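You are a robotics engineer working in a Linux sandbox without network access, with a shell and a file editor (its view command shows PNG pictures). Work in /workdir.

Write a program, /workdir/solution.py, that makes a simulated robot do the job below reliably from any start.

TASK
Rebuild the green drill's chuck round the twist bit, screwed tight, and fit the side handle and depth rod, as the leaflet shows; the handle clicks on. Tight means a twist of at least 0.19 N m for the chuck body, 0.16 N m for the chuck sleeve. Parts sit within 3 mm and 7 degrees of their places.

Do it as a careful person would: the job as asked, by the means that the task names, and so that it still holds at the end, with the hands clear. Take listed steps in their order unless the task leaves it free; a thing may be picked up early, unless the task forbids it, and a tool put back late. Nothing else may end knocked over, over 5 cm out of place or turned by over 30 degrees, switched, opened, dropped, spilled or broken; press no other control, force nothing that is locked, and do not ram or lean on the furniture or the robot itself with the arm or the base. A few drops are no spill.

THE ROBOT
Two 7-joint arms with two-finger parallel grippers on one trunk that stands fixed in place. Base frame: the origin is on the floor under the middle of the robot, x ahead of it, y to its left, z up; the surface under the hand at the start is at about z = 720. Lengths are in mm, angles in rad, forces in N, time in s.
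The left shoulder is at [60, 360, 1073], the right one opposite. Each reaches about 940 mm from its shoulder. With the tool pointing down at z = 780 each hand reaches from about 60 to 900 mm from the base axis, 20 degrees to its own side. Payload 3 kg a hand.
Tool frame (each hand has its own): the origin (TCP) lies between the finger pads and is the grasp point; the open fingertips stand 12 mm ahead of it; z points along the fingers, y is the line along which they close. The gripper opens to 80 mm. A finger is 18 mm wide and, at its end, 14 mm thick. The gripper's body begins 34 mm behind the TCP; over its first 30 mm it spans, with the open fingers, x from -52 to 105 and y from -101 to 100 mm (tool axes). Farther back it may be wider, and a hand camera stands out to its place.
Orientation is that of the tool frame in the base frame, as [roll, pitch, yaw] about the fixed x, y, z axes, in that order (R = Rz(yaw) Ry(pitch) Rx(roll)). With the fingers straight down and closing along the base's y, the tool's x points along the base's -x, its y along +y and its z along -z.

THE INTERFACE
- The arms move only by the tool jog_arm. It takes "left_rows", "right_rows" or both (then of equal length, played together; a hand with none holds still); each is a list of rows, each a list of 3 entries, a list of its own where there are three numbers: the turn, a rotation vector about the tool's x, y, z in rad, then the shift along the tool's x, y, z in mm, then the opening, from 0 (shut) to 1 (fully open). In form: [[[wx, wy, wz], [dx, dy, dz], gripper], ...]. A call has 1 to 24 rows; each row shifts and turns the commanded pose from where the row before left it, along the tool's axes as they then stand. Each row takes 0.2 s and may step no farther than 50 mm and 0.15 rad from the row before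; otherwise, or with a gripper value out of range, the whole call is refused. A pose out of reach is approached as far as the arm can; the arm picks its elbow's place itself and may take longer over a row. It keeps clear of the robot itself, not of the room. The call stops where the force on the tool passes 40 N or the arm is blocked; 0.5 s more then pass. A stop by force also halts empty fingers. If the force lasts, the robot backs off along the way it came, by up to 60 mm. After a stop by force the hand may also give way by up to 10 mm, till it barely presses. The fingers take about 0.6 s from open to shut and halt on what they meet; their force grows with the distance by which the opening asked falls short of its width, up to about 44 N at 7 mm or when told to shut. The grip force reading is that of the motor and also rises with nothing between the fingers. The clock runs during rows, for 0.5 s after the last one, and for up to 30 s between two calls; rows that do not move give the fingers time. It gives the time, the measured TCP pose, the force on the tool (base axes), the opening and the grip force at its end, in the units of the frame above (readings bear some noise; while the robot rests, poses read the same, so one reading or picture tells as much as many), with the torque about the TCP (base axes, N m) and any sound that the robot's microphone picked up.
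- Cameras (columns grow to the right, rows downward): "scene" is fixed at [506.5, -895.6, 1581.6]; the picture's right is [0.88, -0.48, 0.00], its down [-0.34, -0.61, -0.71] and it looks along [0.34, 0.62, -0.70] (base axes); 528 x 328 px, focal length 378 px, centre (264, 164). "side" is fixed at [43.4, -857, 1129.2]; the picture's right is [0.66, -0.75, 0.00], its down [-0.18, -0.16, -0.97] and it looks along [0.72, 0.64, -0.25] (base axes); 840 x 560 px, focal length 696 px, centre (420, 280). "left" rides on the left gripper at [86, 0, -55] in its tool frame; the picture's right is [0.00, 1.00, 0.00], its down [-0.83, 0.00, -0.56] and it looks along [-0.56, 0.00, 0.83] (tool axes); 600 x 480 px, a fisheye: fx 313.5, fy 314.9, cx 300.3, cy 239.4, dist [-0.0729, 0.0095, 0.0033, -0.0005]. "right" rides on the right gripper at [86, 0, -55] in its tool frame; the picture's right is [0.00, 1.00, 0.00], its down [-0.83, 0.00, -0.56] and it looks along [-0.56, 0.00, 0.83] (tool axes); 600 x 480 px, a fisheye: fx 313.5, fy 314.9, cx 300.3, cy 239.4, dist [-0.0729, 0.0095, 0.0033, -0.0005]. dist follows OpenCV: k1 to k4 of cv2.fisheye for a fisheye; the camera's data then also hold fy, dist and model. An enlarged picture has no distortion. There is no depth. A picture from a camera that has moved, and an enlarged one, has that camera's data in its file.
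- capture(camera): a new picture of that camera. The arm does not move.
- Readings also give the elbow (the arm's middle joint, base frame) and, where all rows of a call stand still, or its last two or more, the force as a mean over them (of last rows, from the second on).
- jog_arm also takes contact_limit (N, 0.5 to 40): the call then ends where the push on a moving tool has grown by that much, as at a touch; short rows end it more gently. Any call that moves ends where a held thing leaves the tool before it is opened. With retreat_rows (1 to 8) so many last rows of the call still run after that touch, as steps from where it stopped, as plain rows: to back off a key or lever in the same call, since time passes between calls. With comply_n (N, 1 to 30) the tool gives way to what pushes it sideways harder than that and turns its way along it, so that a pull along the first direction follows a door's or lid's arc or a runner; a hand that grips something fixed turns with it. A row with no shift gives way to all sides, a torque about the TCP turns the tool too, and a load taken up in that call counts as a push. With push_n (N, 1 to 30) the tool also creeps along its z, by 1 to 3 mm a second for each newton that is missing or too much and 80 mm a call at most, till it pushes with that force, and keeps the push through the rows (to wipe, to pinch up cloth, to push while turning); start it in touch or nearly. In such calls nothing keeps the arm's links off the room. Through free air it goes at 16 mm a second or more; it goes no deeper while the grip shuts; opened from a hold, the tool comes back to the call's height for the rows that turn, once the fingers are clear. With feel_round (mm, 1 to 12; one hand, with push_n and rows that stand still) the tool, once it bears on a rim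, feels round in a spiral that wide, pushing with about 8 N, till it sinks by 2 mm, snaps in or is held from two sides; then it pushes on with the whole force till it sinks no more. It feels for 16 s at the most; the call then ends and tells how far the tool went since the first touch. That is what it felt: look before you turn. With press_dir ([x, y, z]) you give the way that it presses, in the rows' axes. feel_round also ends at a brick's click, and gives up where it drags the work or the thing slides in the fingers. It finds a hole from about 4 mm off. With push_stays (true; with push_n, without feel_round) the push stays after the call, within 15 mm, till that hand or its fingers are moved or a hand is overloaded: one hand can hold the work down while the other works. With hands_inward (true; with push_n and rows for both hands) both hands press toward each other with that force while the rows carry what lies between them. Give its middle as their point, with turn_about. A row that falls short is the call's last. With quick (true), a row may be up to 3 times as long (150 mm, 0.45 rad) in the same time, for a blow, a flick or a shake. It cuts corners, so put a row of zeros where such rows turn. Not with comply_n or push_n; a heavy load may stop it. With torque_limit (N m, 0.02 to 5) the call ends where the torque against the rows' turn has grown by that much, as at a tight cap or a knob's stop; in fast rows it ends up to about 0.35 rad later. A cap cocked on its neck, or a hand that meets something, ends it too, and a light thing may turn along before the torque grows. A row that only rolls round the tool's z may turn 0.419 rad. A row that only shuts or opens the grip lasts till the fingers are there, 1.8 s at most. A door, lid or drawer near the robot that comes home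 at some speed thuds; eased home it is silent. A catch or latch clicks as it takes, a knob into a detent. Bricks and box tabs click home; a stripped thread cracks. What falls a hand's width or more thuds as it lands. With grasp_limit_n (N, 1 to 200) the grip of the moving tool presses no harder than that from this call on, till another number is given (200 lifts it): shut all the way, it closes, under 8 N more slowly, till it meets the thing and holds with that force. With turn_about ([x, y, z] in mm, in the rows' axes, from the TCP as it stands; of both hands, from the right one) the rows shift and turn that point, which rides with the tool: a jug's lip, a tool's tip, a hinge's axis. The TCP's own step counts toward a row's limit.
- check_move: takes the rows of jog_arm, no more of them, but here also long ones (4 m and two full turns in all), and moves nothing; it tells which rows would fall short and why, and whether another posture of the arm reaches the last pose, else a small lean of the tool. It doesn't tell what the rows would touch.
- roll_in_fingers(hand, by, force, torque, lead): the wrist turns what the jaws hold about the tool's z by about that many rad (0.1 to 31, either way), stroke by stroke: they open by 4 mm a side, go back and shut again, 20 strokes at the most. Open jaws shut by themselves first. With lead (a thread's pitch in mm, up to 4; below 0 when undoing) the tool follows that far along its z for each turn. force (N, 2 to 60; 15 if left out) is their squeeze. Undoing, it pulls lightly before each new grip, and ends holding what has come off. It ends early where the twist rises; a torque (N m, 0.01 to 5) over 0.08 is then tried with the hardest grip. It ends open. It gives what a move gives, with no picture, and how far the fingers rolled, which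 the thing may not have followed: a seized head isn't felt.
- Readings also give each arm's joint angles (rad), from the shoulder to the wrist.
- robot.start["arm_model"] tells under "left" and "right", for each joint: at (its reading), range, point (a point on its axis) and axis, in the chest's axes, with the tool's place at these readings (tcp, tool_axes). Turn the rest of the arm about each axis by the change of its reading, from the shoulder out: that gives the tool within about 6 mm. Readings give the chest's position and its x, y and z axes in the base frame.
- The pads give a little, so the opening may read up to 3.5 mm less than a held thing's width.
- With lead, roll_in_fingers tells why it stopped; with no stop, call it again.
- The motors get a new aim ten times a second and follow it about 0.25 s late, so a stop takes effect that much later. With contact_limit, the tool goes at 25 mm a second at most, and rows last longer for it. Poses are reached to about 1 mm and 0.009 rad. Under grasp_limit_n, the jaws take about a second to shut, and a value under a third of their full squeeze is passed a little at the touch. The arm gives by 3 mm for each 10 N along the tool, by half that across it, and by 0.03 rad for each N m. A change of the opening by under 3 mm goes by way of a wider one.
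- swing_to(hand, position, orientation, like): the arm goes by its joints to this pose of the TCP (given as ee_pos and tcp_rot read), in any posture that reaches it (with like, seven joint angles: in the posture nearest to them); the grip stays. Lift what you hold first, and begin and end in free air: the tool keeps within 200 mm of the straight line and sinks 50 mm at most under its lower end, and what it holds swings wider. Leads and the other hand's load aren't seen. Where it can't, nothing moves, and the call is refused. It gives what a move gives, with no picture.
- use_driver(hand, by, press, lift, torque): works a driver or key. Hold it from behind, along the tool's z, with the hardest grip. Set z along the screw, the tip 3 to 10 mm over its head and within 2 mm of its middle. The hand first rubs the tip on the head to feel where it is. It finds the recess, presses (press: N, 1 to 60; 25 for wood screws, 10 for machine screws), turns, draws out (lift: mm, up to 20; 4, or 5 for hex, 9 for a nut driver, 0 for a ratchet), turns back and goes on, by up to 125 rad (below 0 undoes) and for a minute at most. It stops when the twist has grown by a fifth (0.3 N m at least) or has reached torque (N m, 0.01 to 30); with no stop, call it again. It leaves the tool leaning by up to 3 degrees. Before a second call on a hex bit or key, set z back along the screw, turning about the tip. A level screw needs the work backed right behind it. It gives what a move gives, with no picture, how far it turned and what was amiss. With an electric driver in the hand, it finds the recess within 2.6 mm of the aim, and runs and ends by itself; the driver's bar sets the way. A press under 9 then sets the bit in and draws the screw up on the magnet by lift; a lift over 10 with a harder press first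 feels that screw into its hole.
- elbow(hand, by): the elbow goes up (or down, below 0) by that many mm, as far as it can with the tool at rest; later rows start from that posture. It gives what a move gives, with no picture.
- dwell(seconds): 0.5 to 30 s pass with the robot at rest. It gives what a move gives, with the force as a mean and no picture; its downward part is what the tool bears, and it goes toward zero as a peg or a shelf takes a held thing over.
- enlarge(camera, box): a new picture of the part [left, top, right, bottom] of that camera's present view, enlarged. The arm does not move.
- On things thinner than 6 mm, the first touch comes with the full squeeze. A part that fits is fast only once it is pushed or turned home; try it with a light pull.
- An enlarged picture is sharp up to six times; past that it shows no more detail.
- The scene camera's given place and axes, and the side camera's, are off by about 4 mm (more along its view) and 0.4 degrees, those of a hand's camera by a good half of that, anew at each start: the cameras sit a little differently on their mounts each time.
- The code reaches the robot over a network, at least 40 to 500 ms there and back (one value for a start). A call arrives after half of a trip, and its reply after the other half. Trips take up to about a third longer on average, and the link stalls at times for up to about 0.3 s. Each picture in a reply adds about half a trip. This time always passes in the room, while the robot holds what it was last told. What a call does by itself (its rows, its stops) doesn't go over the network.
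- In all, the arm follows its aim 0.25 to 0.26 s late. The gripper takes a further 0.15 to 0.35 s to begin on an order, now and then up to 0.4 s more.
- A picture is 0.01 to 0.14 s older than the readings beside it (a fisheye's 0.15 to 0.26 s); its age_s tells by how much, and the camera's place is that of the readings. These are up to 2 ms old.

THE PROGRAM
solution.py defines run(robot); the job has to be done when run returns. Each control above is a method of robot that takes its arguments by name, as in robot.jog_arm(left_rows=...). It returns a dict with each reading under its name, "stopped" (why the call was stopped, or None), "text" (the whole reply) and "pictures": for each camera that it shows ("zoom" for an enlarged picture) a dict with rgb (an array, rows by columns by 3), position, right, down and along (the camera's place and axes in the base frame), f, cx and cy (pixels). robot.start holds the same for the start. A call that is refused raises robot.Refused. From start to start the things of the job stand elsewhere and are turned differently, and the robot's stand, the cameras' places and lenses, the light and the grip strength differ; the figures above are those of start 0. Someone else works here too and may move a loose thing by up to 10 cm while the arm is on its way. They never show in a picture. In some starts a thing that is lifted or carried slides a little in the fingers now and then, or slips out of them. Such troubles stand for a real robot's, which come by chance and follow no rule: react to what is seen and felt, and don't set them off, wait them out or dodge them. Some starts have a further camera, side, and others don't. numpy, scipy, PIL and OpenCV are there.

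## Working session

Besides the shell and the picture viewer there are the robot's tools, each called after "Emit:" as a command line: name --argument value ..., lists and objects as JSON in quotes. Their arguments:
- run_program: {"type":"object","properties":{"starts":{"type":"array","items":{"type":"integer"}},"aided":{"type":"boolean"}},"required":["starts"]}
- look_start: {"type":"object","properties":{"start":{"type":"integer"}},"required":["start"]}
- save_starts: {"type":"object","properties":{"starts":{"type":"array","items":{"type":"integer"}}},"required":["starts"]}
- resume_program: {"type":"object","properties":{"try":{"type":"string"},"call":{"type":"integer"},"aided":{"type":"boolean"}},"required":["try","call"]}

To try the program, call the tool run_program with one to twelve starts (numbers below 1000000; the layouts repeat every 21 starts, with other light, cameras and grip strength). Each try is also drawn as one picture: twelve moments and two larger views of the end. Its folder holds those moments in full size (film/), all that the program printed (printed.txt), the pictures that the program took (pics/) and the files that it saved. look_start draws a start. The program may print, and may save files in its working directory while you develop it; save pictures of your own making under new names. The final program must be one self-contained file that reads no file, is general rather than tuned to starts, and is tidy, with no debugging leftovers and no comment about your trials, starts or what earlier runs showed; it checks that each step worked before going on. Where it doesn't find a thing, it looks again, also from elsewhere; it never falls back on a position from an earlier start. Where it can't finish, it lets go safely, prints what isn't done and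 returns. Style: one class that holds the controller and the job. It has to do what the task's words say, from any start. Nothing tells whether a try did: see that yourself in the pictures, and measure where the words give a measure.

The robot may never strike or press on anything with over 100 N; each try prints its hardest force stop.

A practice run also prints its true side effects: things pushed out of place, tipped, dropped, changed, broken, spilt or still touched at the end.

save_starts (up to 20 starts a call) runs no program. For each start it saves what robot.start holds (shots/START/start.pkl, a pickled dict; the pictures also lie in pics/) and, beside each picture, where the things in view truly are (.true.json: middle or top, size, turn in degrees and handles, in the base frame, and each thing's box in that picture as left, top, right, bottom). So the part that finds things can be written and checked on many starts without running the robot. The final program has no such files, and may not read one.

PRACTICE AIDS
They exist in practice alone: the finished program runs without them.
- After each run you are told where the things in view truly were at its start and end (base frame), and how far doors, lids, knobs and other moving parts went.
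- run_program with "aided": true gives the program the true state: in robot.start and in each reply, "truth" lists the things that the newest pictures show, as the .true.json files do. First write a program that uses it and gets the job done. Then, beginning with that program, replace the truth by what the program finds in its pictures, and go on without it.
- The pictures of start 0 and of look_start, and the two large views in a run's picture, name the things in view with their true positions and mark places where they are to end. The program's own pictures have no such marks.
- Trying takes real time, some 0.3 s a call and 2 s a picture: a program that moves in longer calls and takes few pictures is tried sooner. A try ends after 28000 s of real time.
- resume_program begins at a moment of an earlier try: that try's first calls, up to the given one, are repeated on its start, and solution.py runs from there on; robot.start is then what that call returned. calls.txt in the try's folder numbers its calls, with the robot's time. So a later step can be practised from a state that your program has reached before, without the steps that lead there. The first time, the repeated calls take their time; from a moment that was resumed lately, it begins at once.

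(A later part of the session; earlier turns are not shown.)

```bash
cd /workdir; tail -c +29001 b.py
```

```text
          shift = length * upright(yaw=yaw)[:3, 0]
                P = shifted(part.pose, shift)
                if distance(P, part.boxes, points) < least:
                    break
                free = min(tree.query(X + shift[:2])[0].min(), 70)
                far = min(np.linalg.norm(X.mean(0) + (shift - self.shoulder(hand))[:2]) for hand in SIDE)
                found[free - max(far, 760) - 0.3 * np.linalg.norm(self.off_lane(P, part)) - 0.05 * length] = shift
        return found[max(found)]

    def fingertip_on(self, part, shift):
        """The hand and the tool's pose with which one fingertip has most room to draw a part by the shift."""
        X, points, found = apply(part.pose, part.skin), self.obstacles(part), {}
        top = X[X[:, 2] > X[:, 2].max() - 1].mean(0)
        touches = [(-45, 0), (-22, 0), (22, 0), (0, 0), (0, -7), (0, 7), (-8, -15), (8, 15)]
        poses = [tips_at(top, yaw, lean) @ pose((along, side, 0))
                 for yaw, (lean, along), side in product(range(0, 360, 15), touches, (-47, 47))]
        for hand in SIDE:
            path = [shifted(T, share * shift) for T in poses for share in (0, 0.25, 0.5, 1)]
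            rooms, spare = np.reshape(self.clearance(hand, path, 80, points), (2, len(poses), -1)).min(2)
            found.update({3 / free + 0.05 / slack + T[2, 2]: (hand, T)
                          for T, free, slack in zip(poses, rooms, spare) if free > 1.2 and slack > 0.02})
        if part.depth or not shift.any() or not found:
            self.lose(part, part.pose, 'cannot be reached where it lies')
        return found[min(found)]

    def drag(self, part):
        """Draws a part that cannot be gripped into the open, with one fingertip pressed on its top."""
        shift = self.way_out(part)
        hand, T = self.fingertip_on(part, shift)
        self.opening[hand] = 80.0
        self.travel(hand, raised(T, 20))
        self.go(hand, raised(T, -7), 1.5, contact_limit=2)
        touched = abs(self.tool(hand) - T)[2, 3] < 4
        if touched:
            self.go(hand, shifted(self.tool(hand), shift), 2, push_n=4, press_dir=(-T[2, :3]).tolist())
        self.lift(hand, 25)
        self.lose(part, shifted(part.pose, shift * touched), 'had to be drawn into the open')

    @staticmethod
    def rises(part):
        """How far over its grip a hand halts before it takes a part, and how far it then lifts the part."""
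        return (14, part.depth + 14) if part.depth else (32, 45)

    def take(self, part, way, end, last_leg):
        """Grips a part; a loose one is measured once more first."""
        hand, grip, rise = way.hand, way.grip, self.rises(part)[0]
        self.opening[hand] = min(grip.width + (14 if grip.rough else 22), 80.0)
        self.travel(hand, raised(way.place @ grip.pose, rise))
        part.pose = way.place
        if not part.depth:
            yaws = (0, -3, 3, -6, 6)[:len(headings(part, part.pose))]
            part.pose, share = self.measure(hand, part.form, way.place, 7, yaws)
            if share < (0.25 if self.troubles else 0.45):
                self.lose(part, way.place, 'is not where it was')
        T = part.pose @ grip.pose
        self.settle(hand, raised(T, rise))
        if lowest(T, hand_boxes(grip.width)[:2]) < TABLE + self.ground(apply(T, (0, 0, 12))) + 1:
            self.go(hand, raised(T, 4), 5, contact_limit=5)
            self.go(hand, raised(T, -2), 0.8, contact_limit=2)
        else:
            self.go(hand, T, 5, contact_limit=5)
        least = 3 if grip.rough else max(3, grip.width - 4.5)
        if gap(self.tool(hand), T)[0] > 3 or not least < self.grip(hand, 0) < grip.width + 2:
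            self.lose(part, part.pose, 'does not come between the fingers')
        hold = pose((inv(self.tool(hand)) @ T)[:3, 3] * (1, 0, 1)) @ inv(grip.pose)
        self.held = Record(hand=hand, part=part, grip=grip, hold=hold, place=end.place, last_leg=last_leg, tries=0)
        self.heard, part.pose, part.depth = '', None, 0

    def open_stops(self, T, rises):
        """Tool poses like T that have room, with the held part over the open table and so much higher."""
        held = self.held
        aside = self.off_lane(T @ held.hold, held.part)
        poses = [shifted(T, aside * (np.linalg.norm(aside) > 55) + by * UP) for by in rises]
        rooms = self.clearance(held.hand, poses, held.grip.width, self.obstacles())[0]
        return [T for T, free in zip(poses, rooms) if free > 6]

    def carry(self, T):
        if max(gap(T, self.tool(self.held.hand)) / np.array([1, 2 * DEG])) > 1:
            self.travel(self.held.hand, self.within_reach(self.held.hand, T))

    def hover(self, rise, *landmark):
        """Carries the held part to that height over its place; checks over the open table how it sits in the fingers.

        A thin part that was picked up lying is turned upright close to the table."""
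        held = self.held
        P = raised(held.place, rise)
        T, stop = self.tool(held.hand), P @ inv(held.hold)
        if held.last_leg:
            if landmark and (T @ held.hold)[2, 2] < 0.9:
                for low in self.open_stops(stop, TABLE - P[2, 3] + np.array([25, 60, 100, 150]))[:1]:
                    self.carry(low)
            stop = [*self.open_stops(stop if landmark else T, (0, 45, 130)), stop][0]
        self.carry(stop)
        if held.last_leg or held.part.long and not held.grip.rough:
            self.check_hold(*landmark)
        if held.last_leg:
            self.carry(P @ inv(held.hold))
        return held.hand, held.place @ inv(held.hold)

    def let_go(self, margin, rise):
        """Opens the fingers and takes the hand up; the part stays at its place."""
        held, self.held = self.held, None
        held.part.pose = held.place
        self.grip(held.hand, held.grip.width + margin)
        self.lift(held.hand, rise)

    def set_down(self):
        """Stands the held part on the table, by touch: it may have slid in the fingers."""
        held = self.held
        hand, T = self.hover(45)
        if not self.go(hand, raised(T, 6), 5, contact_limit=4):
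            self.go(hand, raised(T, -6), 0.8, contact_limit=2)
        off = (self.tool(hand) - T)[:3, 3]
        if off[2] > 20:
            raise RuntimeError(f'something lies where the {held.part.name} was to stand')
        held.place = shifted(held.place, off * (1, 1, 0))
        self.let_go(14 if held.grip.rough else 22, 32)
        if held.grip.rough:
            self.lose(held.part, held.place, 'had to be moved into the open')

    def put_aside(self):
        """Sets the held part down at a fresh place."""
        held, part = self.held, self.held.part
        as_held = resting(part.form, (self.tool(held.hand) @ held.hold)[2, :3])
        for rests in (*[[rest] for rest in part.rests], [as_held]):
            end = self.best_end(part, held, self.free_places(part, rests), 14, (2, 45))
            if end:
                held.place, held.last_leg = end.place, False
                return self.set_down()
        raise RuntimeError(f'there is no place to set the {part.name} down')

    def fetch(self, part, seat, hidden, rise, *landmark):
        """Brings a part to rise over its seat, in which that much of it will be hidden.

        Returns the hand and the tool's pose at the seat."""
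        part.seat, held = Record(pose=seat, hidden=hidden, depth=rise - 14), self.held
        if held and held.last_leg and held.tries < 2:
            held.place, held.tries = (self.best_end(part, held, [seat], 10, (6, 18)) or held).place, held.tries + 1
        elif held:
            self.put_aside()
        for _ in range(6):
            if not self.held:
                step, lift, plan = 4 if part.depth else 10, self.rises(part)[1], self.plan(part, seat)
                if plan is None:
                    self.drag(part)
                self.take(part, *plan)
                self.go(self.held.hand, raised(self.tool(self.held.hand), lift), step)
            if self.held.last_leg:
                return self.hover(rise, *landmark)
            self.set_down()
        raise RuntimeError(f'the {part.name} does not come into the right grip')

    # ------------------------------------------------------------ joining

    def insert(self, hand, T, depth, wide, short=3.0, force=8):
        """Lowers the held part by depth into its seat at the tool pose T, feeling round where it meets a rim."""
        self.settle(hand, raised(T, depth + 4), 0.4)
        self.go(hand, raised(T, -3), 2, contact_limit=3)
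        if self.tool(hand)[2, 3] > T[2, 3] + short:
            self.press(hand, force)
        for _ in range(3):
            before = self.tool(hand)[2, 3]
            if before < T[2, 3] + short:
                return
            self.press(hand, force, feel_round=wide)
            if self.tool(hand)[2, 3] > before - 3.5:
                break
        if self.tool(hand)[2, 3] > T[2, 3] + short:
            raise RuntimeError(f'the {self.held.part.name} does not go in')

    def stroke(self, first, last):
        """The right wrist's yaws at the ends of a stroke, given in degrees from the line from shoulder to chuck."""
        out = self.drill[:2, 3] - self.shoulder('right')[:2]
        return np.arctan2(out[1], out[0]) + first * DEG, np.arctan2(out[1], out[0]) + last * DEG

    def turn(self, hand, grip, by, step, pitch=0.0, **options):
        """Turns the hand round the axis of the part that it would hold with that grip, following a thread."""
        rows = int(abs(by) / step) + 1
        onward = upright(pitch * by / rows / 2 / np.pi * UP, by / rows)
        return self.jog(hand, [inv(grip.pose) @ onward @ grip.pose] * rows, **options)

    def tighten(self, hand, grip, axis, last, torque):
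        """Turns on in ever smaller steps. Tells whether the twist has come up to torque."""
        self.grip(hand, 0)
        twists = [0.0]
        while len(twists) < 30 and wrist_yaw(hand, self.tool(hand)) > last:
            turn = np.clip((torque - twists[-1]) / 2.5, 0.015, 0.06)
            self.jog(hand, [inv(grip.pose) @ upright(yaw=-turn) @ grip.pose, pose(), pose()])
            lever = (self.tool(hand)[:3, 3] - axis) / 1000
            twists.append(abs(self.state[hand + '_moment'][2] + np.cross(lever, self.state[hand + '_ft_force'])[2]))
            if min(twists[-2:]) > torque or min(twists[-8:]) > 0.8 * torque:
                return True
            if len(twists) > 6 and max(twists[-3:]) < 0.25 * torque:
                break
        return False

    def screw(self, part, seat, pitch, stroke, step, torque):
        """Screws a part that stands on its thread down to the height seat, stroke by stroke, and tightens it."""
        hand, grip, axis = 'right', part.grips[0], part.pose[:3, 3].copy()
        first, last = stroke
        self.opening[hand] = grip.width + 18
        self.travel(hand, self.within_reach(hand, upright(axis + 30 * UP, first) @ grip.pose))
        self.go(hand, upright(axis, first) @ grip.pose, 5, contact_limit=5)
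        for _ in range(int(1.6 * (axis[2] - seat) / pitch * 2 * np.pi / (first - last)) + 4):
            self.settle(hand, upright(axis, first) @ grip.pose, 0.8)
            self.grip(hand, 0, 26)
            stopped = self.turn(hand, grip, last - first, step, pitch, torque_limit=0.5 * torque)
            axis[2] = max(seat, axis[2] - (first - wrist_yaw(hand, self.tool(hand))) * pitch / 2 / np.pi)
            part.pose = upright(axis)
            if stopped and self.tighten(hand, grip, axis, last - 5 * DEG, torque):
                self.grip(hand, grip.width + 18)
                self.lift(hand, 35)
                part.pose = upright((*axis[:2], seat))
                return
            self.grip(hand, grip.width + 12)
            self.turn(hand, grip, first - wrist_yaw(hand, self.tool(hand)), step)
        raise RuntimeError(f'the {part.name} does not come tight')

    def sits(self, hand, part):
        """Tells whether pictures show a part in its seat, neither higher nor lower, and notes how it is turned."""
        P, form = part.pose, sunk(part.form, part.seat.hidden)
        X = apply(P, part.skin[part.skin[:, 2] > form.floor])
        starts = [P @ upright(2.5 * UP, a * DEG) for a in ([0] if part.round else range(-3, 4))]
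        for _ in range(3):
            views = self.zoom(hand, X, 8)
            seen = search(views, form, starts, 0.5, 1.5 * views[0].camera[:3, 0], 4.5 * UP)
            about = upright(P[:3, 3], yaw_of(views[0].camera))
            seen, share = fit(views, form, seen, (1, 0.03, 3, 0.005, 0.005, 0.02), about)
            if share > 0.45 and abs(seen[2, 3] - P[2, 3]) < 2.5:
                part.pose = upright(P[:3, 3], yaw_of(seen))
                return True
            self.lift(hand, 15)
        return False

    def leave(self, margin, rise):
        """Lets go of the held part and checks that it stays in its seat."""
        hand, part, self.heard = self.held.hand, self.held.part, ''
        self.let_go(margin, rise)
        if not self.sits(hand, part) or 'thud' in self.heard:
            self.lose(part, part.pose, 'does not stay in its place')

    # ------------------------------------------------------------ the steps

    def rake_sleeve(self, rod):
        """If no hand can grip the sleeve, draws it out with the rod set into its hole, and puts the rod back."""
        sleeve = self.sleeve
        if not self.ways(sleeve, [sleeve.pose], 22, (0, 45), sleeve.grips):
            shift = self.way_out(sleeve)
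            onward = shift / max(1, np.linalg.norm(shift))
            hook = pose(raised(sleeve.pose, 29)[:3, 3], 13 * DEG * np.cross(UP, onward)) @ pose((0, 0, -7))
            if self.held or self.plan(rod, hook):
                hand, T = self.fetch(rod, hook, 0, 45)
                self.settle(hand, raised(T, 22), 1)
                if self.go(hand, T, 3, contact_limit=4) and gap(self.tool(hand), T)[0] > 7:
                    raise RuntimeError('the depth rod does not go into the chuck sleeve')
                self.go(hand, shifted(T, shift), 6)
                sleeve.pose = shifted(sleeve.pose, shift - 6 * onward)
                self.lift(hand, 30)
        if self.held:
            hand, T = self.fetch(rod, rod.hole.pose, rod.hole.hidden, 45, RACK, self.rack)
            self.insert(hand, T, 30, 3, short=5, force=3)
            self.leave(16, 20)
            rod.depth = rod.hole.depth
        rod.seat = None

    def square(self, hand, seat):
        """Turns the held handle, whose ring is on the collar, to the heading of its seat."""
        P = self.tool(hand) @ self.held.hold
        views = self.zoom(hand, apply(P, self.handle.skin), 9)
        P = search(views, HANDLE, [P @ upright(yaw=a * DEG) for a in range(-7, 8)], 0.7, 2 * UP)
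        P, share = fit(views, HANDLE, P, (0.5, 0.5, 2, 0.03, 0.03, 0.03), P)
        off = wrap(yaw_of(seat) - yaw_of(P))
        if share > 0.6 and abs(off) > DEG:
            self.go(hand, turned(self.tool(hand), seat[:3, 3], off * UP), contact_limit=10)

    def fit_handle(self, handle):
        seat = self.drill @ pose((0, 0, -21.6))
        hand, T = self.fetch(handle, seat, 0, 52)
        self.heard = ''
        self.insert(hand, raised(T, 9), 13, 3, force=5)
        if 'snap' not in self.heard:
            self.square(hand, seat)
        for force in (10, 15, 30):
            if 'snap' not in self.heard:
                self.press(hand, force)
        if self.tool(hand)[2, 3] > T[2, 3] + 2.5:
            raise RuntimeError('the side handle does not click on')
        self.leave(20, 45)

    def set_body(self, body):
        hand, T = self.fetch(body, upright(self.drill[:3, 3] + 9.3 * UP), 0, 23)
        self.insert(hand, T, 8, 3, short=4.4)
        self.leave(18, 30)

    def screw_body(self, body):
        self.screw(body, self.drill[2, 3] + 4.2, 1.27, self.stroke(185, -88), 0.3, 0.3)
        seen, share = self.measure('right', FACE, body.pose, 1.5, range(0, 120, 4), height=0.7)
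        if share < 0.6:
            raise RuntimeError('the chuck body does not sit in its place')
        body.pose = seen

    def fit_jaw(self, jaw):
        number = [other is jaw for other in self.jaws].index(True)
        slot = self.body.pose @ upright(yaw=number * 120 * DEG) @ pose((SLOT, 0, BODY_TOP - SLOT_DEPTH))
        hand, T = self.fetch(jaw, slot, SLOT_DEPTH, 42)
        self.insert(hand, raised(T, 3), 12, 2, short=5)
        self.leave(9, 25)

    def fit_bit(self, bit):
        hand, T = self.fetch(bit, raised(self.body.pose, BODY_TOP - SLOT_DEPTH), 33, 46, BODY, self.body.pose)
        self.insert(hand, T, 32, 3, short=5)
        self.press(hand, 10)
        self.leave(16, 20)

    def set_sleeve(self, sleeve):
        hand, T = self.fetch(sleeve, raised(self.body.pose, 16), 0, 104)
        self.settle(hand, raised(T, 100), 1)
        self.go(hand, raised(T, 40), 5, contact_limit=5)
        self.insert(hand, T, 34, 3, short=4)
        self.leave(18, 30)

    def screw_sleeve(self, sleeve):
        self.screw(sleeve, self.body.pose[2, 3] + 11.5, 1.5, self.stroke(192, 117), 0.14, 0.26)
        if not self.sits('right', sleeve):
            raise RuntimeError('the chuck sleeve does not sit in its place')

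    def fit_rod(self, rod):
        hand, T = self.fetch(rod, self.handle.pose @ pose((LUG, 0, RING_TOP - 30)), 29, 45, SLEEVE, self.sleeve.pose)
        self.insert(hand, T, 30, 3, short=5, force=3)
        self.press(hand, 10)
        self.leave(16, 20)

    def back_off(self):
        """Takes the hands up until they are clear of everything; an empty one opens first."""
        for hand in SIDE:
            if not self.held and gap(self.tool(hand), HOME[hand])[0] > 15:
                self.grip(hand, self.width(hand) + 10)
            for _ in range(8):
                if self.clearance(hand, [self.tool(hand)], self.width(hand), self.obstacles())[0][0] > LEAST_ROOM + 2:
                    break
                self.go(hand, raised(self.tool(hand), 15), 5, contact_limit=15)

    def recover(self, part):
        """Finds a lost part. Tells whether it has dropped into its seat and needs no push."""
        self.locate(part)
        far = gap(part.pose, part.seat.pose)[0] if part.seat else np.inf
        if far > 2.5 or part.pose[2, 2] < np.cos(4 * DEG) or part is self.handle:
            return False
        part.pose, part.depth = part.seat.pose, 0
        return True

    def attempt(self, step, *parts):
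        """Does a step, with fresh tries after a trouble. Returns what went wrong last, if it stays undone."""
        self.troubles = []
        for _ in range(16):
            try:
                if self.troubles:
                    self.back_off()
                if not any(part.pose is None and not self.held and self.recover(part) for part in parts):
                    step(*parts)
                return None
            except (RuntimeError, ValueError, self.robot.Refused) as error:
                trouble = str(error)
                print(f'Trouble: {trouble}.')
                self.troubles.append(trouble)
                if 'slipped' not in trouble and self.troubles.count(trouble) == 5:
                    break
        return trouble

    def finish(self):
        """Sets down what is still held, and takes both hands home."""
        if self.held:
            self.put_aside()
        for hand in SIDE:
            self.park(hand)

    def run(self):
        left = [(self.rake_sleeve, self.rod), (self.fit_handle, self.handle), (self.set_body, self.body),
                (self.screw_body, self.body), *[(self.fit_jaw, jaw) for jaw in self.jaws], (self.fit_bit, self.bit),
                (self.set_sleeve, self.sleeve), (self.screw_sleeve, self.sleeve), (self.fit_rod, self.rod)]
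        trouble = self.attempt(self.survey)
        while left and not trouble:
            trouble = self.attempt(*left[0])
            left = left if trouble else left[1:]
        self.attempt(self.finish)
        if trouble:
            print(f"Not fitted: {', '.join(dict.fromkeys(part.name for _, part in left))}; {trouble}.")
        else:
            print('The chuck is rebuilt and tight; the side handle and the depth rod are on.')


def run(robot):
    Job(robot).run()
```

```bash
cd /workdir; cat dev.py; cat e5.py; cat ed.py
```

```text
"""dev harness: records replies, logs to log.txt, draws overlays"""
import pickle, os, time, sys, glob, traceback, shutil, builtins, numpy as np, cv2
import main
from main import *
np.set_printoptions(precision=2, suppress=True, linewidth=220)
LOG=None
def log(*a):
    if LOG: LOG.write(' '.join(str(x) for x in a)+'\n'); LOG.flush()
    else: builtins.print(*a)
def dec(r):
    for p in r.get('pictures',{}).values(): p['rgb']=cv2.imdecode(p['rgb'],1)
    return r
def load(run,n): return dec(pickle.load(open(f'/workdir/runs/{run}/rec/{n:04d}.pkl','rb'))[2])
def views(run): return pickle.load(open(f'/workdir/runs/{run}/views.pkl','rb'))
def view(run,n,V=None):
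    d=(V or views(run))[n]; p=list(load(run,n)['pictures'].values())[0]
    return view_of(p,d['camera'],d['hiders']),d
def fmt(T): return f"{T[:3,3]} yaw{np.degrees(yaw_of(T)):.1f} tilt{np.degrees(np.arccos(np.clip(T[2,2],-1,1))):.1f}"
class Rec:
    """records replies; replays the first `upto` calls of run `src` before going live"""
    def __init__(s, robot, src=None, upto=0, save=True):
        s._r=robot; s.n=0; s.src=src and f'/workdir/runs/{src}'; s.upto=upto; s.save=save; s.truth={}; s.cpu=time.process_time()
        s.Refused=robot.Refused if robot is not None else type('Refused',(Exception,),{})
        s.start=pickle.load(open(f'{s.src}/rec/start.pkl','rb')) if src else robot.start
        if save: os.makedirs('rec',exist_ok=True); pickle.dump(s.start,open('rec/start.pkl','wb'))
    def __getattr__(s,name):
        def f(**kw):
            s.n+=1; cpu=time.process_time()-s.cpu
            if s.n<=s.upto:
                fn=f'{s.src}/rec/{s.n:04d}.pkl'
                if not os.path.exists(fn): raise SystemExit('end of record')
                n0,k0,r=pickle.load(open(fn,'rb'))
                if n0!=name: raise SystemExit(f'replay differs at {s.n}: {n0} vs {name}')
                if s.save: os.link(fn,f'rec/{s.n:04d}.pkl')
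                dec(r)
            else:
                try: r=getattr(s._r,name)(**kw)
                except s.Refused as e: log('REFUSED',name,e); s.n-=1; raise
                if s.save:
                    c=dict(r); c['pictures']={k:{**p,'rgb':cv2.imencode('.png',p['rgb'])[1]} for k,p in r.get('pictures',{}).items()}
                    pickle.dump((name,kw,c),open(f'rec/{s.n:04d}.pkl','wb'))
            s.t=r.get('time',0)
            if name not in('enlarge','capture') and not (name=='dwell' and kw['seconds']<=.5):
                h=kw.get('hand') or ('left' if 'left_rows' in kw else 'right')
                o=' '.join(f"{k.replace('_rows','').replace('contact_limit','cl')}={len(v) if 'rows' in k else v}" for k,v in kw.items() if k not in('press_dir','like','orientation','position'))
                ex=[l for l in r['text'].split('\n') if not l.startswith(('time','left','right','chest','stops so far'))]
                ex=' | '.join(ex); ex=ex.replace(' (left hand)','').replace(' (right hand)','')
                if 'changed by as much' in ex: ex=ex[:ex.index('the force on the tool changed')]+'CONTACT'+(ex[ex.index('heard'):] if 'heard' in ex else '')
                fr=sys._getframe(1); st=[]
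                while fr:
                    if fr.f_code.co_filename.endswith('main.py') and fr.f_code.co_name not in('call','jog','play','go','run','attempt'): st.append(fr.f_code.co_name)
                    fr=fr.f_back
                log(f"#{s.n} t={r.get('time')} {'<'.join(st[:2])} {'' if name=='jog_arm' else name} {o} p={r.get(h+'_ee_pos')} F={r.get(h+'_ft_force')} Mz={r.get(h+'_moment')[2]} w={r.get(h+'_width')} {'cpu%.1f'%cpu if cpu>1.5 else ''} {ex[:330]}".replace(', ',' '))
            if r.get('truth'): s.last_truth=r['truth']
            s.cpu=time.process_time()
            return r
        return f
def overlay(view,form,T,text=''):
    im=(255*(np.clip(np.exp(view.log)-12,0,255)[:,:,::-1]/255.)**.7).astype(np.uint8).copy()
    for u,v in project(view,apply(T,seen_edges(view,form,T)[:,:3]))-.5:
        if abs(u)<3000 and abs(v)<3000: cv2.circle(im,(int(u*16),int(v*16)),20,(0,255,0),-1,cv2.LINE_AA,4)
    cv2.putText(im,text,(4,im.shape[0]-10),0,.7,(0,255,255),2)
    return im
NAMES={'HANDLE':'handle','BODY':'body','FACE':'body','SLEEVE':'sleeve','JAW':'jaw','BIT':'bit','ROD':'rod'}
def form_name(form):
    for k,v in vars(main).items():
        if v is form: return k
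    for k in NAMES:
        v=getattr(main,k)
        if form.solids and v.solids and form.solids[0] is v.solids[0]: return k
    return 'X'
def true_of(rec,name,near):
    c=[t for t in getattr(rec,'last_truth',[]) if name in t['name']]
    return min(c,key=lambda t:np.linalg.norm(near-t['centre'])) if c else None
def rig(rec,pics=True):
    fit0=main.fit
    def fit1(views,form,T,*a,**k):
        P,share=fit0(views,form,T,*a,**k); nm=form_name(form); who=sys._getframe(1).f_code.co_name
        if who=='measure': who=sys._getframe(2).f_code.co_name
        txt=''
        if nm in NAMES:
            full=getattr(main,'BODY' if nm=='FACE' else nm).points; c=apply(P,(full.min(0)+full.max(0))/2); t=true_of(rec,NAMES[nm],c)
            if t: txt=f"err{np.round(c-t['centre'],1)} true yaw{t['yaw']} tilt{t['tilt']} z{t['foot_top_z']}"
        log('  fit',rec.n,who,nm,fmt(P),f'share={share:.2f}',txt)
        if pics:
            os.makedirs('ov',exist_ok=True)
            for i,v in enumerate(views): cv2.imwrite(f'ov/{rec.n:04d}_{who}_{nm}{i}.jpg',overlay(v,form,P,f'{share:.2f}'))
        return P,share
    main.fit=fit1
    def say(*a): log('>>>',rec.n,*a); builtins.print(f'#{rec.n} t={rec.t}',*a)
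    main.print=say
    pic0=Job.picture; rec.views={}
    def pic1(self,hand,*a,**k):
        v=pic0(self,hand,*a,**k); fr=sys._getframe(1); st=[]
        while fr: st.append(fr.f_code.co_name); fr=fr.f_back
        rec.views[rec.n]=dict(hand=hand,camera=v.camera,hiders=v.hiders,T=self.tool(hand),hold=self.held and self.held.hold,part=self.held and self.held.part.name,stack=st,truth=getattr(rec,'last_truth',None),width=self.width(hand))
        if pics: pickle.dump(rec.views,open('views.pkl','wb'))
        return v
    Job.picture=pic1
    plan0=Job.plan
    def plan1(self,part,*a,**k):
        t0=time.process_time(); r=plan0(self,part,*a,**k)
        if r is None: log('  plan none',part.name); return r
        w,e=r[:2]
        log('  plan',part.name,w.hand,'grip',([g is w.grip for g in part.grips]+[True]).index(True),'at',np.round(split(w.hand,w.place@w.grip.pose)/([1]*3+[DEG]*4)),'to',np.round(split(w.hand,e.place@w.grip.pose)/([1]*3+[DEG]*4)),r[2],f'{w.cost:.2f} {e.cost:.2f} cpu{time.process_time()-t0:.1f}')
        return r
    Job.plan=plan1
def go(robot,src=None,upto=0,job=None):
    global LOG
    LOG=open('log.txt','w'); shutil.copy('/workdir/main.py','main_used.py')
    rec=Rec(robot,src,upto); rig(rec)
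    try: (job or Job)(rec).run()
    except Exception: log(traceback.format_exc()); builtins.print(traceback.format_exc()[-500:])
    log('END t',rec.t,'cpu',time.process_time())
if __name__=='__main__':
    rec=Rec(None,sys.argv[1],10**6,save=False); os.chdir('/workdir/tmp'); rig(rec); Job(rec).run()
from dev import *
import dev, e2
class Mix(e2.Edgy):
    """edge drops, put_aside for some parts, giving up on the rod"""
    p={'twist bit':1,'chuck jaw':.35,'depth rod':1}
    def __init__(s,r):
        super().__init__(r); s.victims=[s.parts[i] for i in s.rng.choice(7,2,replace=False)]; s.fails={}
    def insert(s,hand,T,depth,*a,**k):
        part=s.held.part
        if any(part is v for v in s.victims) and s.fails.get(id(part),0)<3 or part is s.rod and s.count.get(id(part)) and s.sleeve.seat:
            s.fails[id(part)]=s.fails.get(id(part),0)+1; raise RuntimeError(f'the {part.name} does not go in (induced)')
        super().insert(hand,T,depth,*a,**k)
def sub(s,old,new):
    assert s.count(old)==1,(s.count(old),old)
    return s.replace(old,new)
def between(s,start,end,new):
    i=s.index(start); j=s.index(end,i); return s[:i]+new+s[j:]
a=open('/workdir/a.py').read(); b=open('/workdir/b.py').read()
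def save(a,b):
    open('/workdir/a.py','w').write(a); open('/workdir/b.py','w').write(b)
```

```bash
cd /workdir; grep -n "Trouble\|#5[6-9][0-9] \|#6[01][0-9] " runs/034_start68/log.txt | cut -c1-260 | tail -75
```

```text
43:>>> 45 Trouble: the side handle does not go in (induced).
55:>>> 50 Trouble: the side handle does not go in (induced).
67:>>> 55 Trouble: the side handle does not go in (induced).
217:>>> 199 Trouble: the chuck jaw slipped out of the fingers.
242:>>> 227 Trouble: the chuck jaw slipped (induced).
274:>>> 260 Trouble: the chuck jaw does not go in (induced).
278:>>> 264 Trouble: the chuck jaw does not go in (induced).
282:>>> 268 Trouble: the chuck jaw does not go in (induced).
309:>>> 286 Trouble: the chuck jaw slipped (induced).
358:>>> 339 Trouble: the chuck jaw is not where it was.
395:>>> 379 Trouble: the chuck jaw slipped out of the fingers.
407:>>> 394 Trouble: the chuck jaw is not where it was.
483:>>> 473 Trouble: the twist bit slipped (induced).
500:>>> 492 Trouble: the twist bit had to be drawn into the open.
520:>>> 515 Trouble: the left hand has no free way.
522:>>> 516 Trouble: the twist bit slipped out of the fingers.
569:#562 t=1401.8 travel<park  left=24 p=[638.6 104.6 1033.0] F=[0.1 0.3 -0.7] Mz=-0.03 w=22.3 cpu2.2 
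570:#563 t=1407.5 travel<park  left=24 p=[484.4 375.8 1033.2] F=[0.2 0.0 0.3] Mz=0.0 w=22.3  
571:#564 t=1409.1 travel<park  left=3 p=[481.8 381.4 1033.1] F=[-0.4 0.9 0.0] Mz=0.04 w=22.3  
572:#565 t=1410.7 park<travel swing_to hand=left p=[479.5 380.2 1033.8] F=[-0.3 -0.1 -0.2] Mz=0.0 w=22.3  
573:#566 t=1416.6 travel<take  right=24 p=[691.7 -429.6 785.5] F=[-0.6 0.1 1.0] Mz=0.02 w=64.7  
574:#567 t=1418.3 travel<take  right=4 p=[704.3 -432.3 770.2] F=[-0.4 0.3 0.7] Mz=0.0 w=64.7  
576:#570 t=1421.6 settle<take  right=1 cl=8 p=[705.0 -433.1 771.1] F=[-0.4 -0.3 -0.5] Mz=0.02 w=64.7  
577:#571 t=1423.9 take<fetch  right=7 cl=5 p=[705.5 -433.7 738.2] F=[0.0 0.2 0.8] Mz=-0.02 w=64.7  
578:#572 t=1426.0 grip<take  right=1 grasp_limit_n=200 p=[705.3 -433.7 738.2] F=[0.8 -0.9 -0.2] Mz=-0.01 w=42.2  
579:#573 t=1427.9 fetch<set_sleeve  right=5 p=[705.3 -433.1 783.9] F=[-0.5 0.0 -1.8] Mz=0.0 w=42.2  
581:#576 t=1436.5 travel<carry  right=24 p=[681.9 -300.7 934.1] F=[0.7 0.0 -1.8] Mz=0.0 w=42.2  
582:#577 t=1442.2 travel<carry  right=24 p=[655.7 -139.1 1119.4] F=[-0.2 0.5 -2.0] Mz=-0.02 w=42.2  
583:#578 t=1445.0 travel<carry  right=10 p=[779.6 -134.6 1080.9] F=[0.0 0.2 -1.3] Mz=-0.03 w=41.9  
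584:#579 t=1446.1 settle<set_sleeve  right=1 cl=8 p=[780.7 -135.1 1078.2] F=[0.1 -0.1 -2.0] Mz=0.0 w=41.9  
585:#580 t=1449.4 set_sleeve  right=12 cl=5 p=[781.6 -134.5 1019.0] F=[0.5 -0.8 -2.2] Mz=-0.02 w=41.9  
586:#581 t=1450.5 settle<insert  right=1 cl=8 p=[780.3 -135.1 1015.6] F=[-0.1 -0.5 -1.9] Mz=0.02 w=41.9  
587:#582 t=1451.6 settle<insert  right=1 cl=8 p=[780.9 -134.7 1016.6] F=[-0.1 -0.4 -1.5] Mz=0.05 w=41.9  
588:#583 t=1456.1 insert<set_sleeve  right=21 cl=3 p=[781.0 -134.7 984.2] F=[3.3 2.0 0.0] Mz=-0.01 w=41.9  stopped in row 18: CONTACT
589:#584 t=1457.8 press<insert  right=4 push_n=8 p=[781.0 -134.7 984.2] F=[0.7 0.7 6.3] Mz=0.01 w=41.9  
590:#585 t=1461.4 press<insert  right=4 push_n=8 feel_round=3 p=[781.0 -134.7 984.2] F=[-1.2 -0.5 0.1] Mz=0.04 w=41.9  the right tool went since the first touch: [0.1 0.0 0.0] | stopped in row 4: it sank and bears again or is held from two sides; the commanded
591:>>> 585 Trouble: the chuck sleeve does not go in.
592:#586 t=1463.0 back_off  right=3 cl=15 p=[781.0 -134.7 984.2] F=[0.4 -0.2 -3.4] Mz=0.0 w=41.9  stopped in row 3: CONTACT
593:#587 t=1464.7 back_off  right=3 cl=15 p=[782.0 -133.8 1000.5] F=[-0.3 -0.2 -1.9] Mz=0.0 w=41.7  
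594:#588 t=1466.2 back_off  right=3 cl=15 p=[782.2 -134.2 1014.8] F=[-0.3 0.4 -1.5] Mz=-0.03 w=41.7  
595:#589 t=1467.7 back_off  right=3 cl=15 p=[781.2 -133.7 1029.7] F=[0.0 -0.8 -1.8] Mz=0.0 w=41.7  
596:#590 t=1469.2 back_off  right=3 cl=15 p=[782.0 -134.5 1044.3] F=[0.7 0.2 -1.5] Mz=0.0 w=41.7  
597:#591 t=1470.7 back_off  right=3 cl=15 p=[781.7 -134.7 1059.6] F=[0.2 0.5 -1.2] Mz=0.02 w=41.7  
598:#592 t=1472.1 back_off  right=3 cl=15 p=[781.8 -134.3 1074.0] F=[-0.4 0.7 -1.4] Mz=0.0 w=41.7  
599:#593 t=1473.6 back_off  right=3 cl=15 p=[781.5 -135.1 1089.0] F=[0.3 -0.5 -1.3] Mz=0.03 w=41.7  
600:#594 t=1476.2 travel<carry  right=5 p=[657.2 -134.6 1090.3] F=[0.4 0.8 -1.2] Mz=0.0 w=41.7  
602:#597 t=1480.5 travel<carry  right=5 p=[779.9 -134.6 1086.2] F=[0.1 0.2 -2.0] Mz=0.01 w=41.7  
603:#598 t=1481.6 settle<set_sleeve  right=1 cl=8 p=[779.9 -135.6 1085.1] F=[-0.6 0.1 -0.3] Mz=0.04 w=41.7  
604:#599 t=1485.1 set_sleeve  right=13 cl=5 p=[779.4 -134.9 1024.5] F=[0.4 0.4 -1.0] Mz=-0.01 w=41.7  
605:#600 t=1486.2 settle<insert  right=1 cl=8 p=[780.2 -135.0 1022.2] F=[0.9 0.4 -1.9] Mz=0.02 w=41.7  
606:#601 t=1487.2 settle<insert  right=1 cl=8 p=[779.9 -134.8 1021.7] F=[0.0 -0.4 -1.6] Mz=0.01 w=41.7  
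607:#602 t=1491.1 insert<set_sleeve  right=21 cl=3 p=[780.6 -134.4 996.7] F=[0.7 0.5 -2.2] Mz=0.02 w=41.7  stopped in row 14: CONTACT
608:#603 t=1492.7 press<insert  right=4 push_n=8 p=[780.2 -134.5 989.4] F=[-4.3 -0.1 7.0] Mz=0.0 w=41.7  
609:#604 t=1497.5 press<insert  right=4 push_n=8 feel_round=3 p=[780.1 -134.5 989.4] F=[-0.1 -0.7 -0.7] Mz=0.02 w=41.7  the right tool went since the first touch: [0.0 0.0 0.0] | stopped in row 4: it sank and bears again or is held from two sides; the commande
610:>>> 604 Trouble: the chuck sleeve does not go in.
611:#605 t=1499.0 back_off  right=3 cl=15 p=[780.1 -134.3 989.3] F=[-0.1 0.9 -4.2] Mz=0.01 w=41.7  stopped in row 3: CONTACT
612:#606 t=1500.5 back_off  right=3 cl=15 p=[780.7 -133.9 1004.0] F=[-0.4 -0.4 -2.1] Mz=0.0 w=41.7  
613:#607 t=1502.0 back_off  right=3 cl=15 p=[780.7 -135.0 1019.5] F=[-0.6 0.1 -1.8] Mz=-0.01 w=41.7  
614:#608 t=1503.5 back_off  right=3 cl=15 p=[781.1 -134.4 1034.4] F=[0.1 0.6 -0.8] Mz=-0.01 w=41.7  
615:#609 t=1505.0 back_off  right=3 cl=15 p=[781.4 -133.9 1050.6] F=[0.3 0.1 -1.6] Mz=-0.02 w=41.7  
616:#610 t=1506.5 back_off  right=3 cl=15 p=[780.7 -134.5 1064.3] F=[0.7 0.1 -1.1] Mz=0.01 w=41.7  
617:#611 t=1508.0 back_off  right=3 cl=15 p=[780.6 -135.4 1079.6] F=[0.1 -0.8 -2.3] Mz=0.02 w=41.7  
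618:#612 t=1509.5 back_off  right=3 cl=15 p=[780.5 -136.1 1094.0] F=[-0.1 0.2 -1.7] Mz=0.02 w=41.7  
619:#613 t=1512.1 travel<carry  right=5 p=[655.2 -135.2 1093.6] F=[0.4 0.2 -2.1] Mz=0.01 w=41.7  
621:#616 t=1520.7 travel<carry  right=24 p=[654.2 -133.0 1106.9] F=[-0.6 -0.7 -1.9] Mz=-0.02 w=41.7  
622:#617 t=1527.0 travel<carry  right=24 p=[651.0 -130.9 1130.0] F=[0.5 0.2 0.2] Mz=0.0 w=0.1  heard: thud thud thud | stopped in row 24: the held thing left the tool; the commanded pose is now the measured one
623:>>> 617 Trouble: the chuck sleeve slipped out of the fingers.
624:#618 t=1528.5 grip<back_off  right=1 grasp_limit_n=200 p=[651.0 -130.8 1130.0] F=[0.0 1.1 -0.4] Mz=0.01 w=9.7  
684:>>> 722 Trouble: the chuck sleeve is nowhere to be seen.
742:>>> 821 Trouble: the chuck sleeve is nowhere to be seen.
799:>>> 919 Trouble: the chuck sleeve is nowhere to be seen.
856:>>> 1017 Trouble: the chuck sleeve is nowhere to be seen.
913:>>> 1115 Trouble: the chuck sleeve is nowhere to be seen.
```

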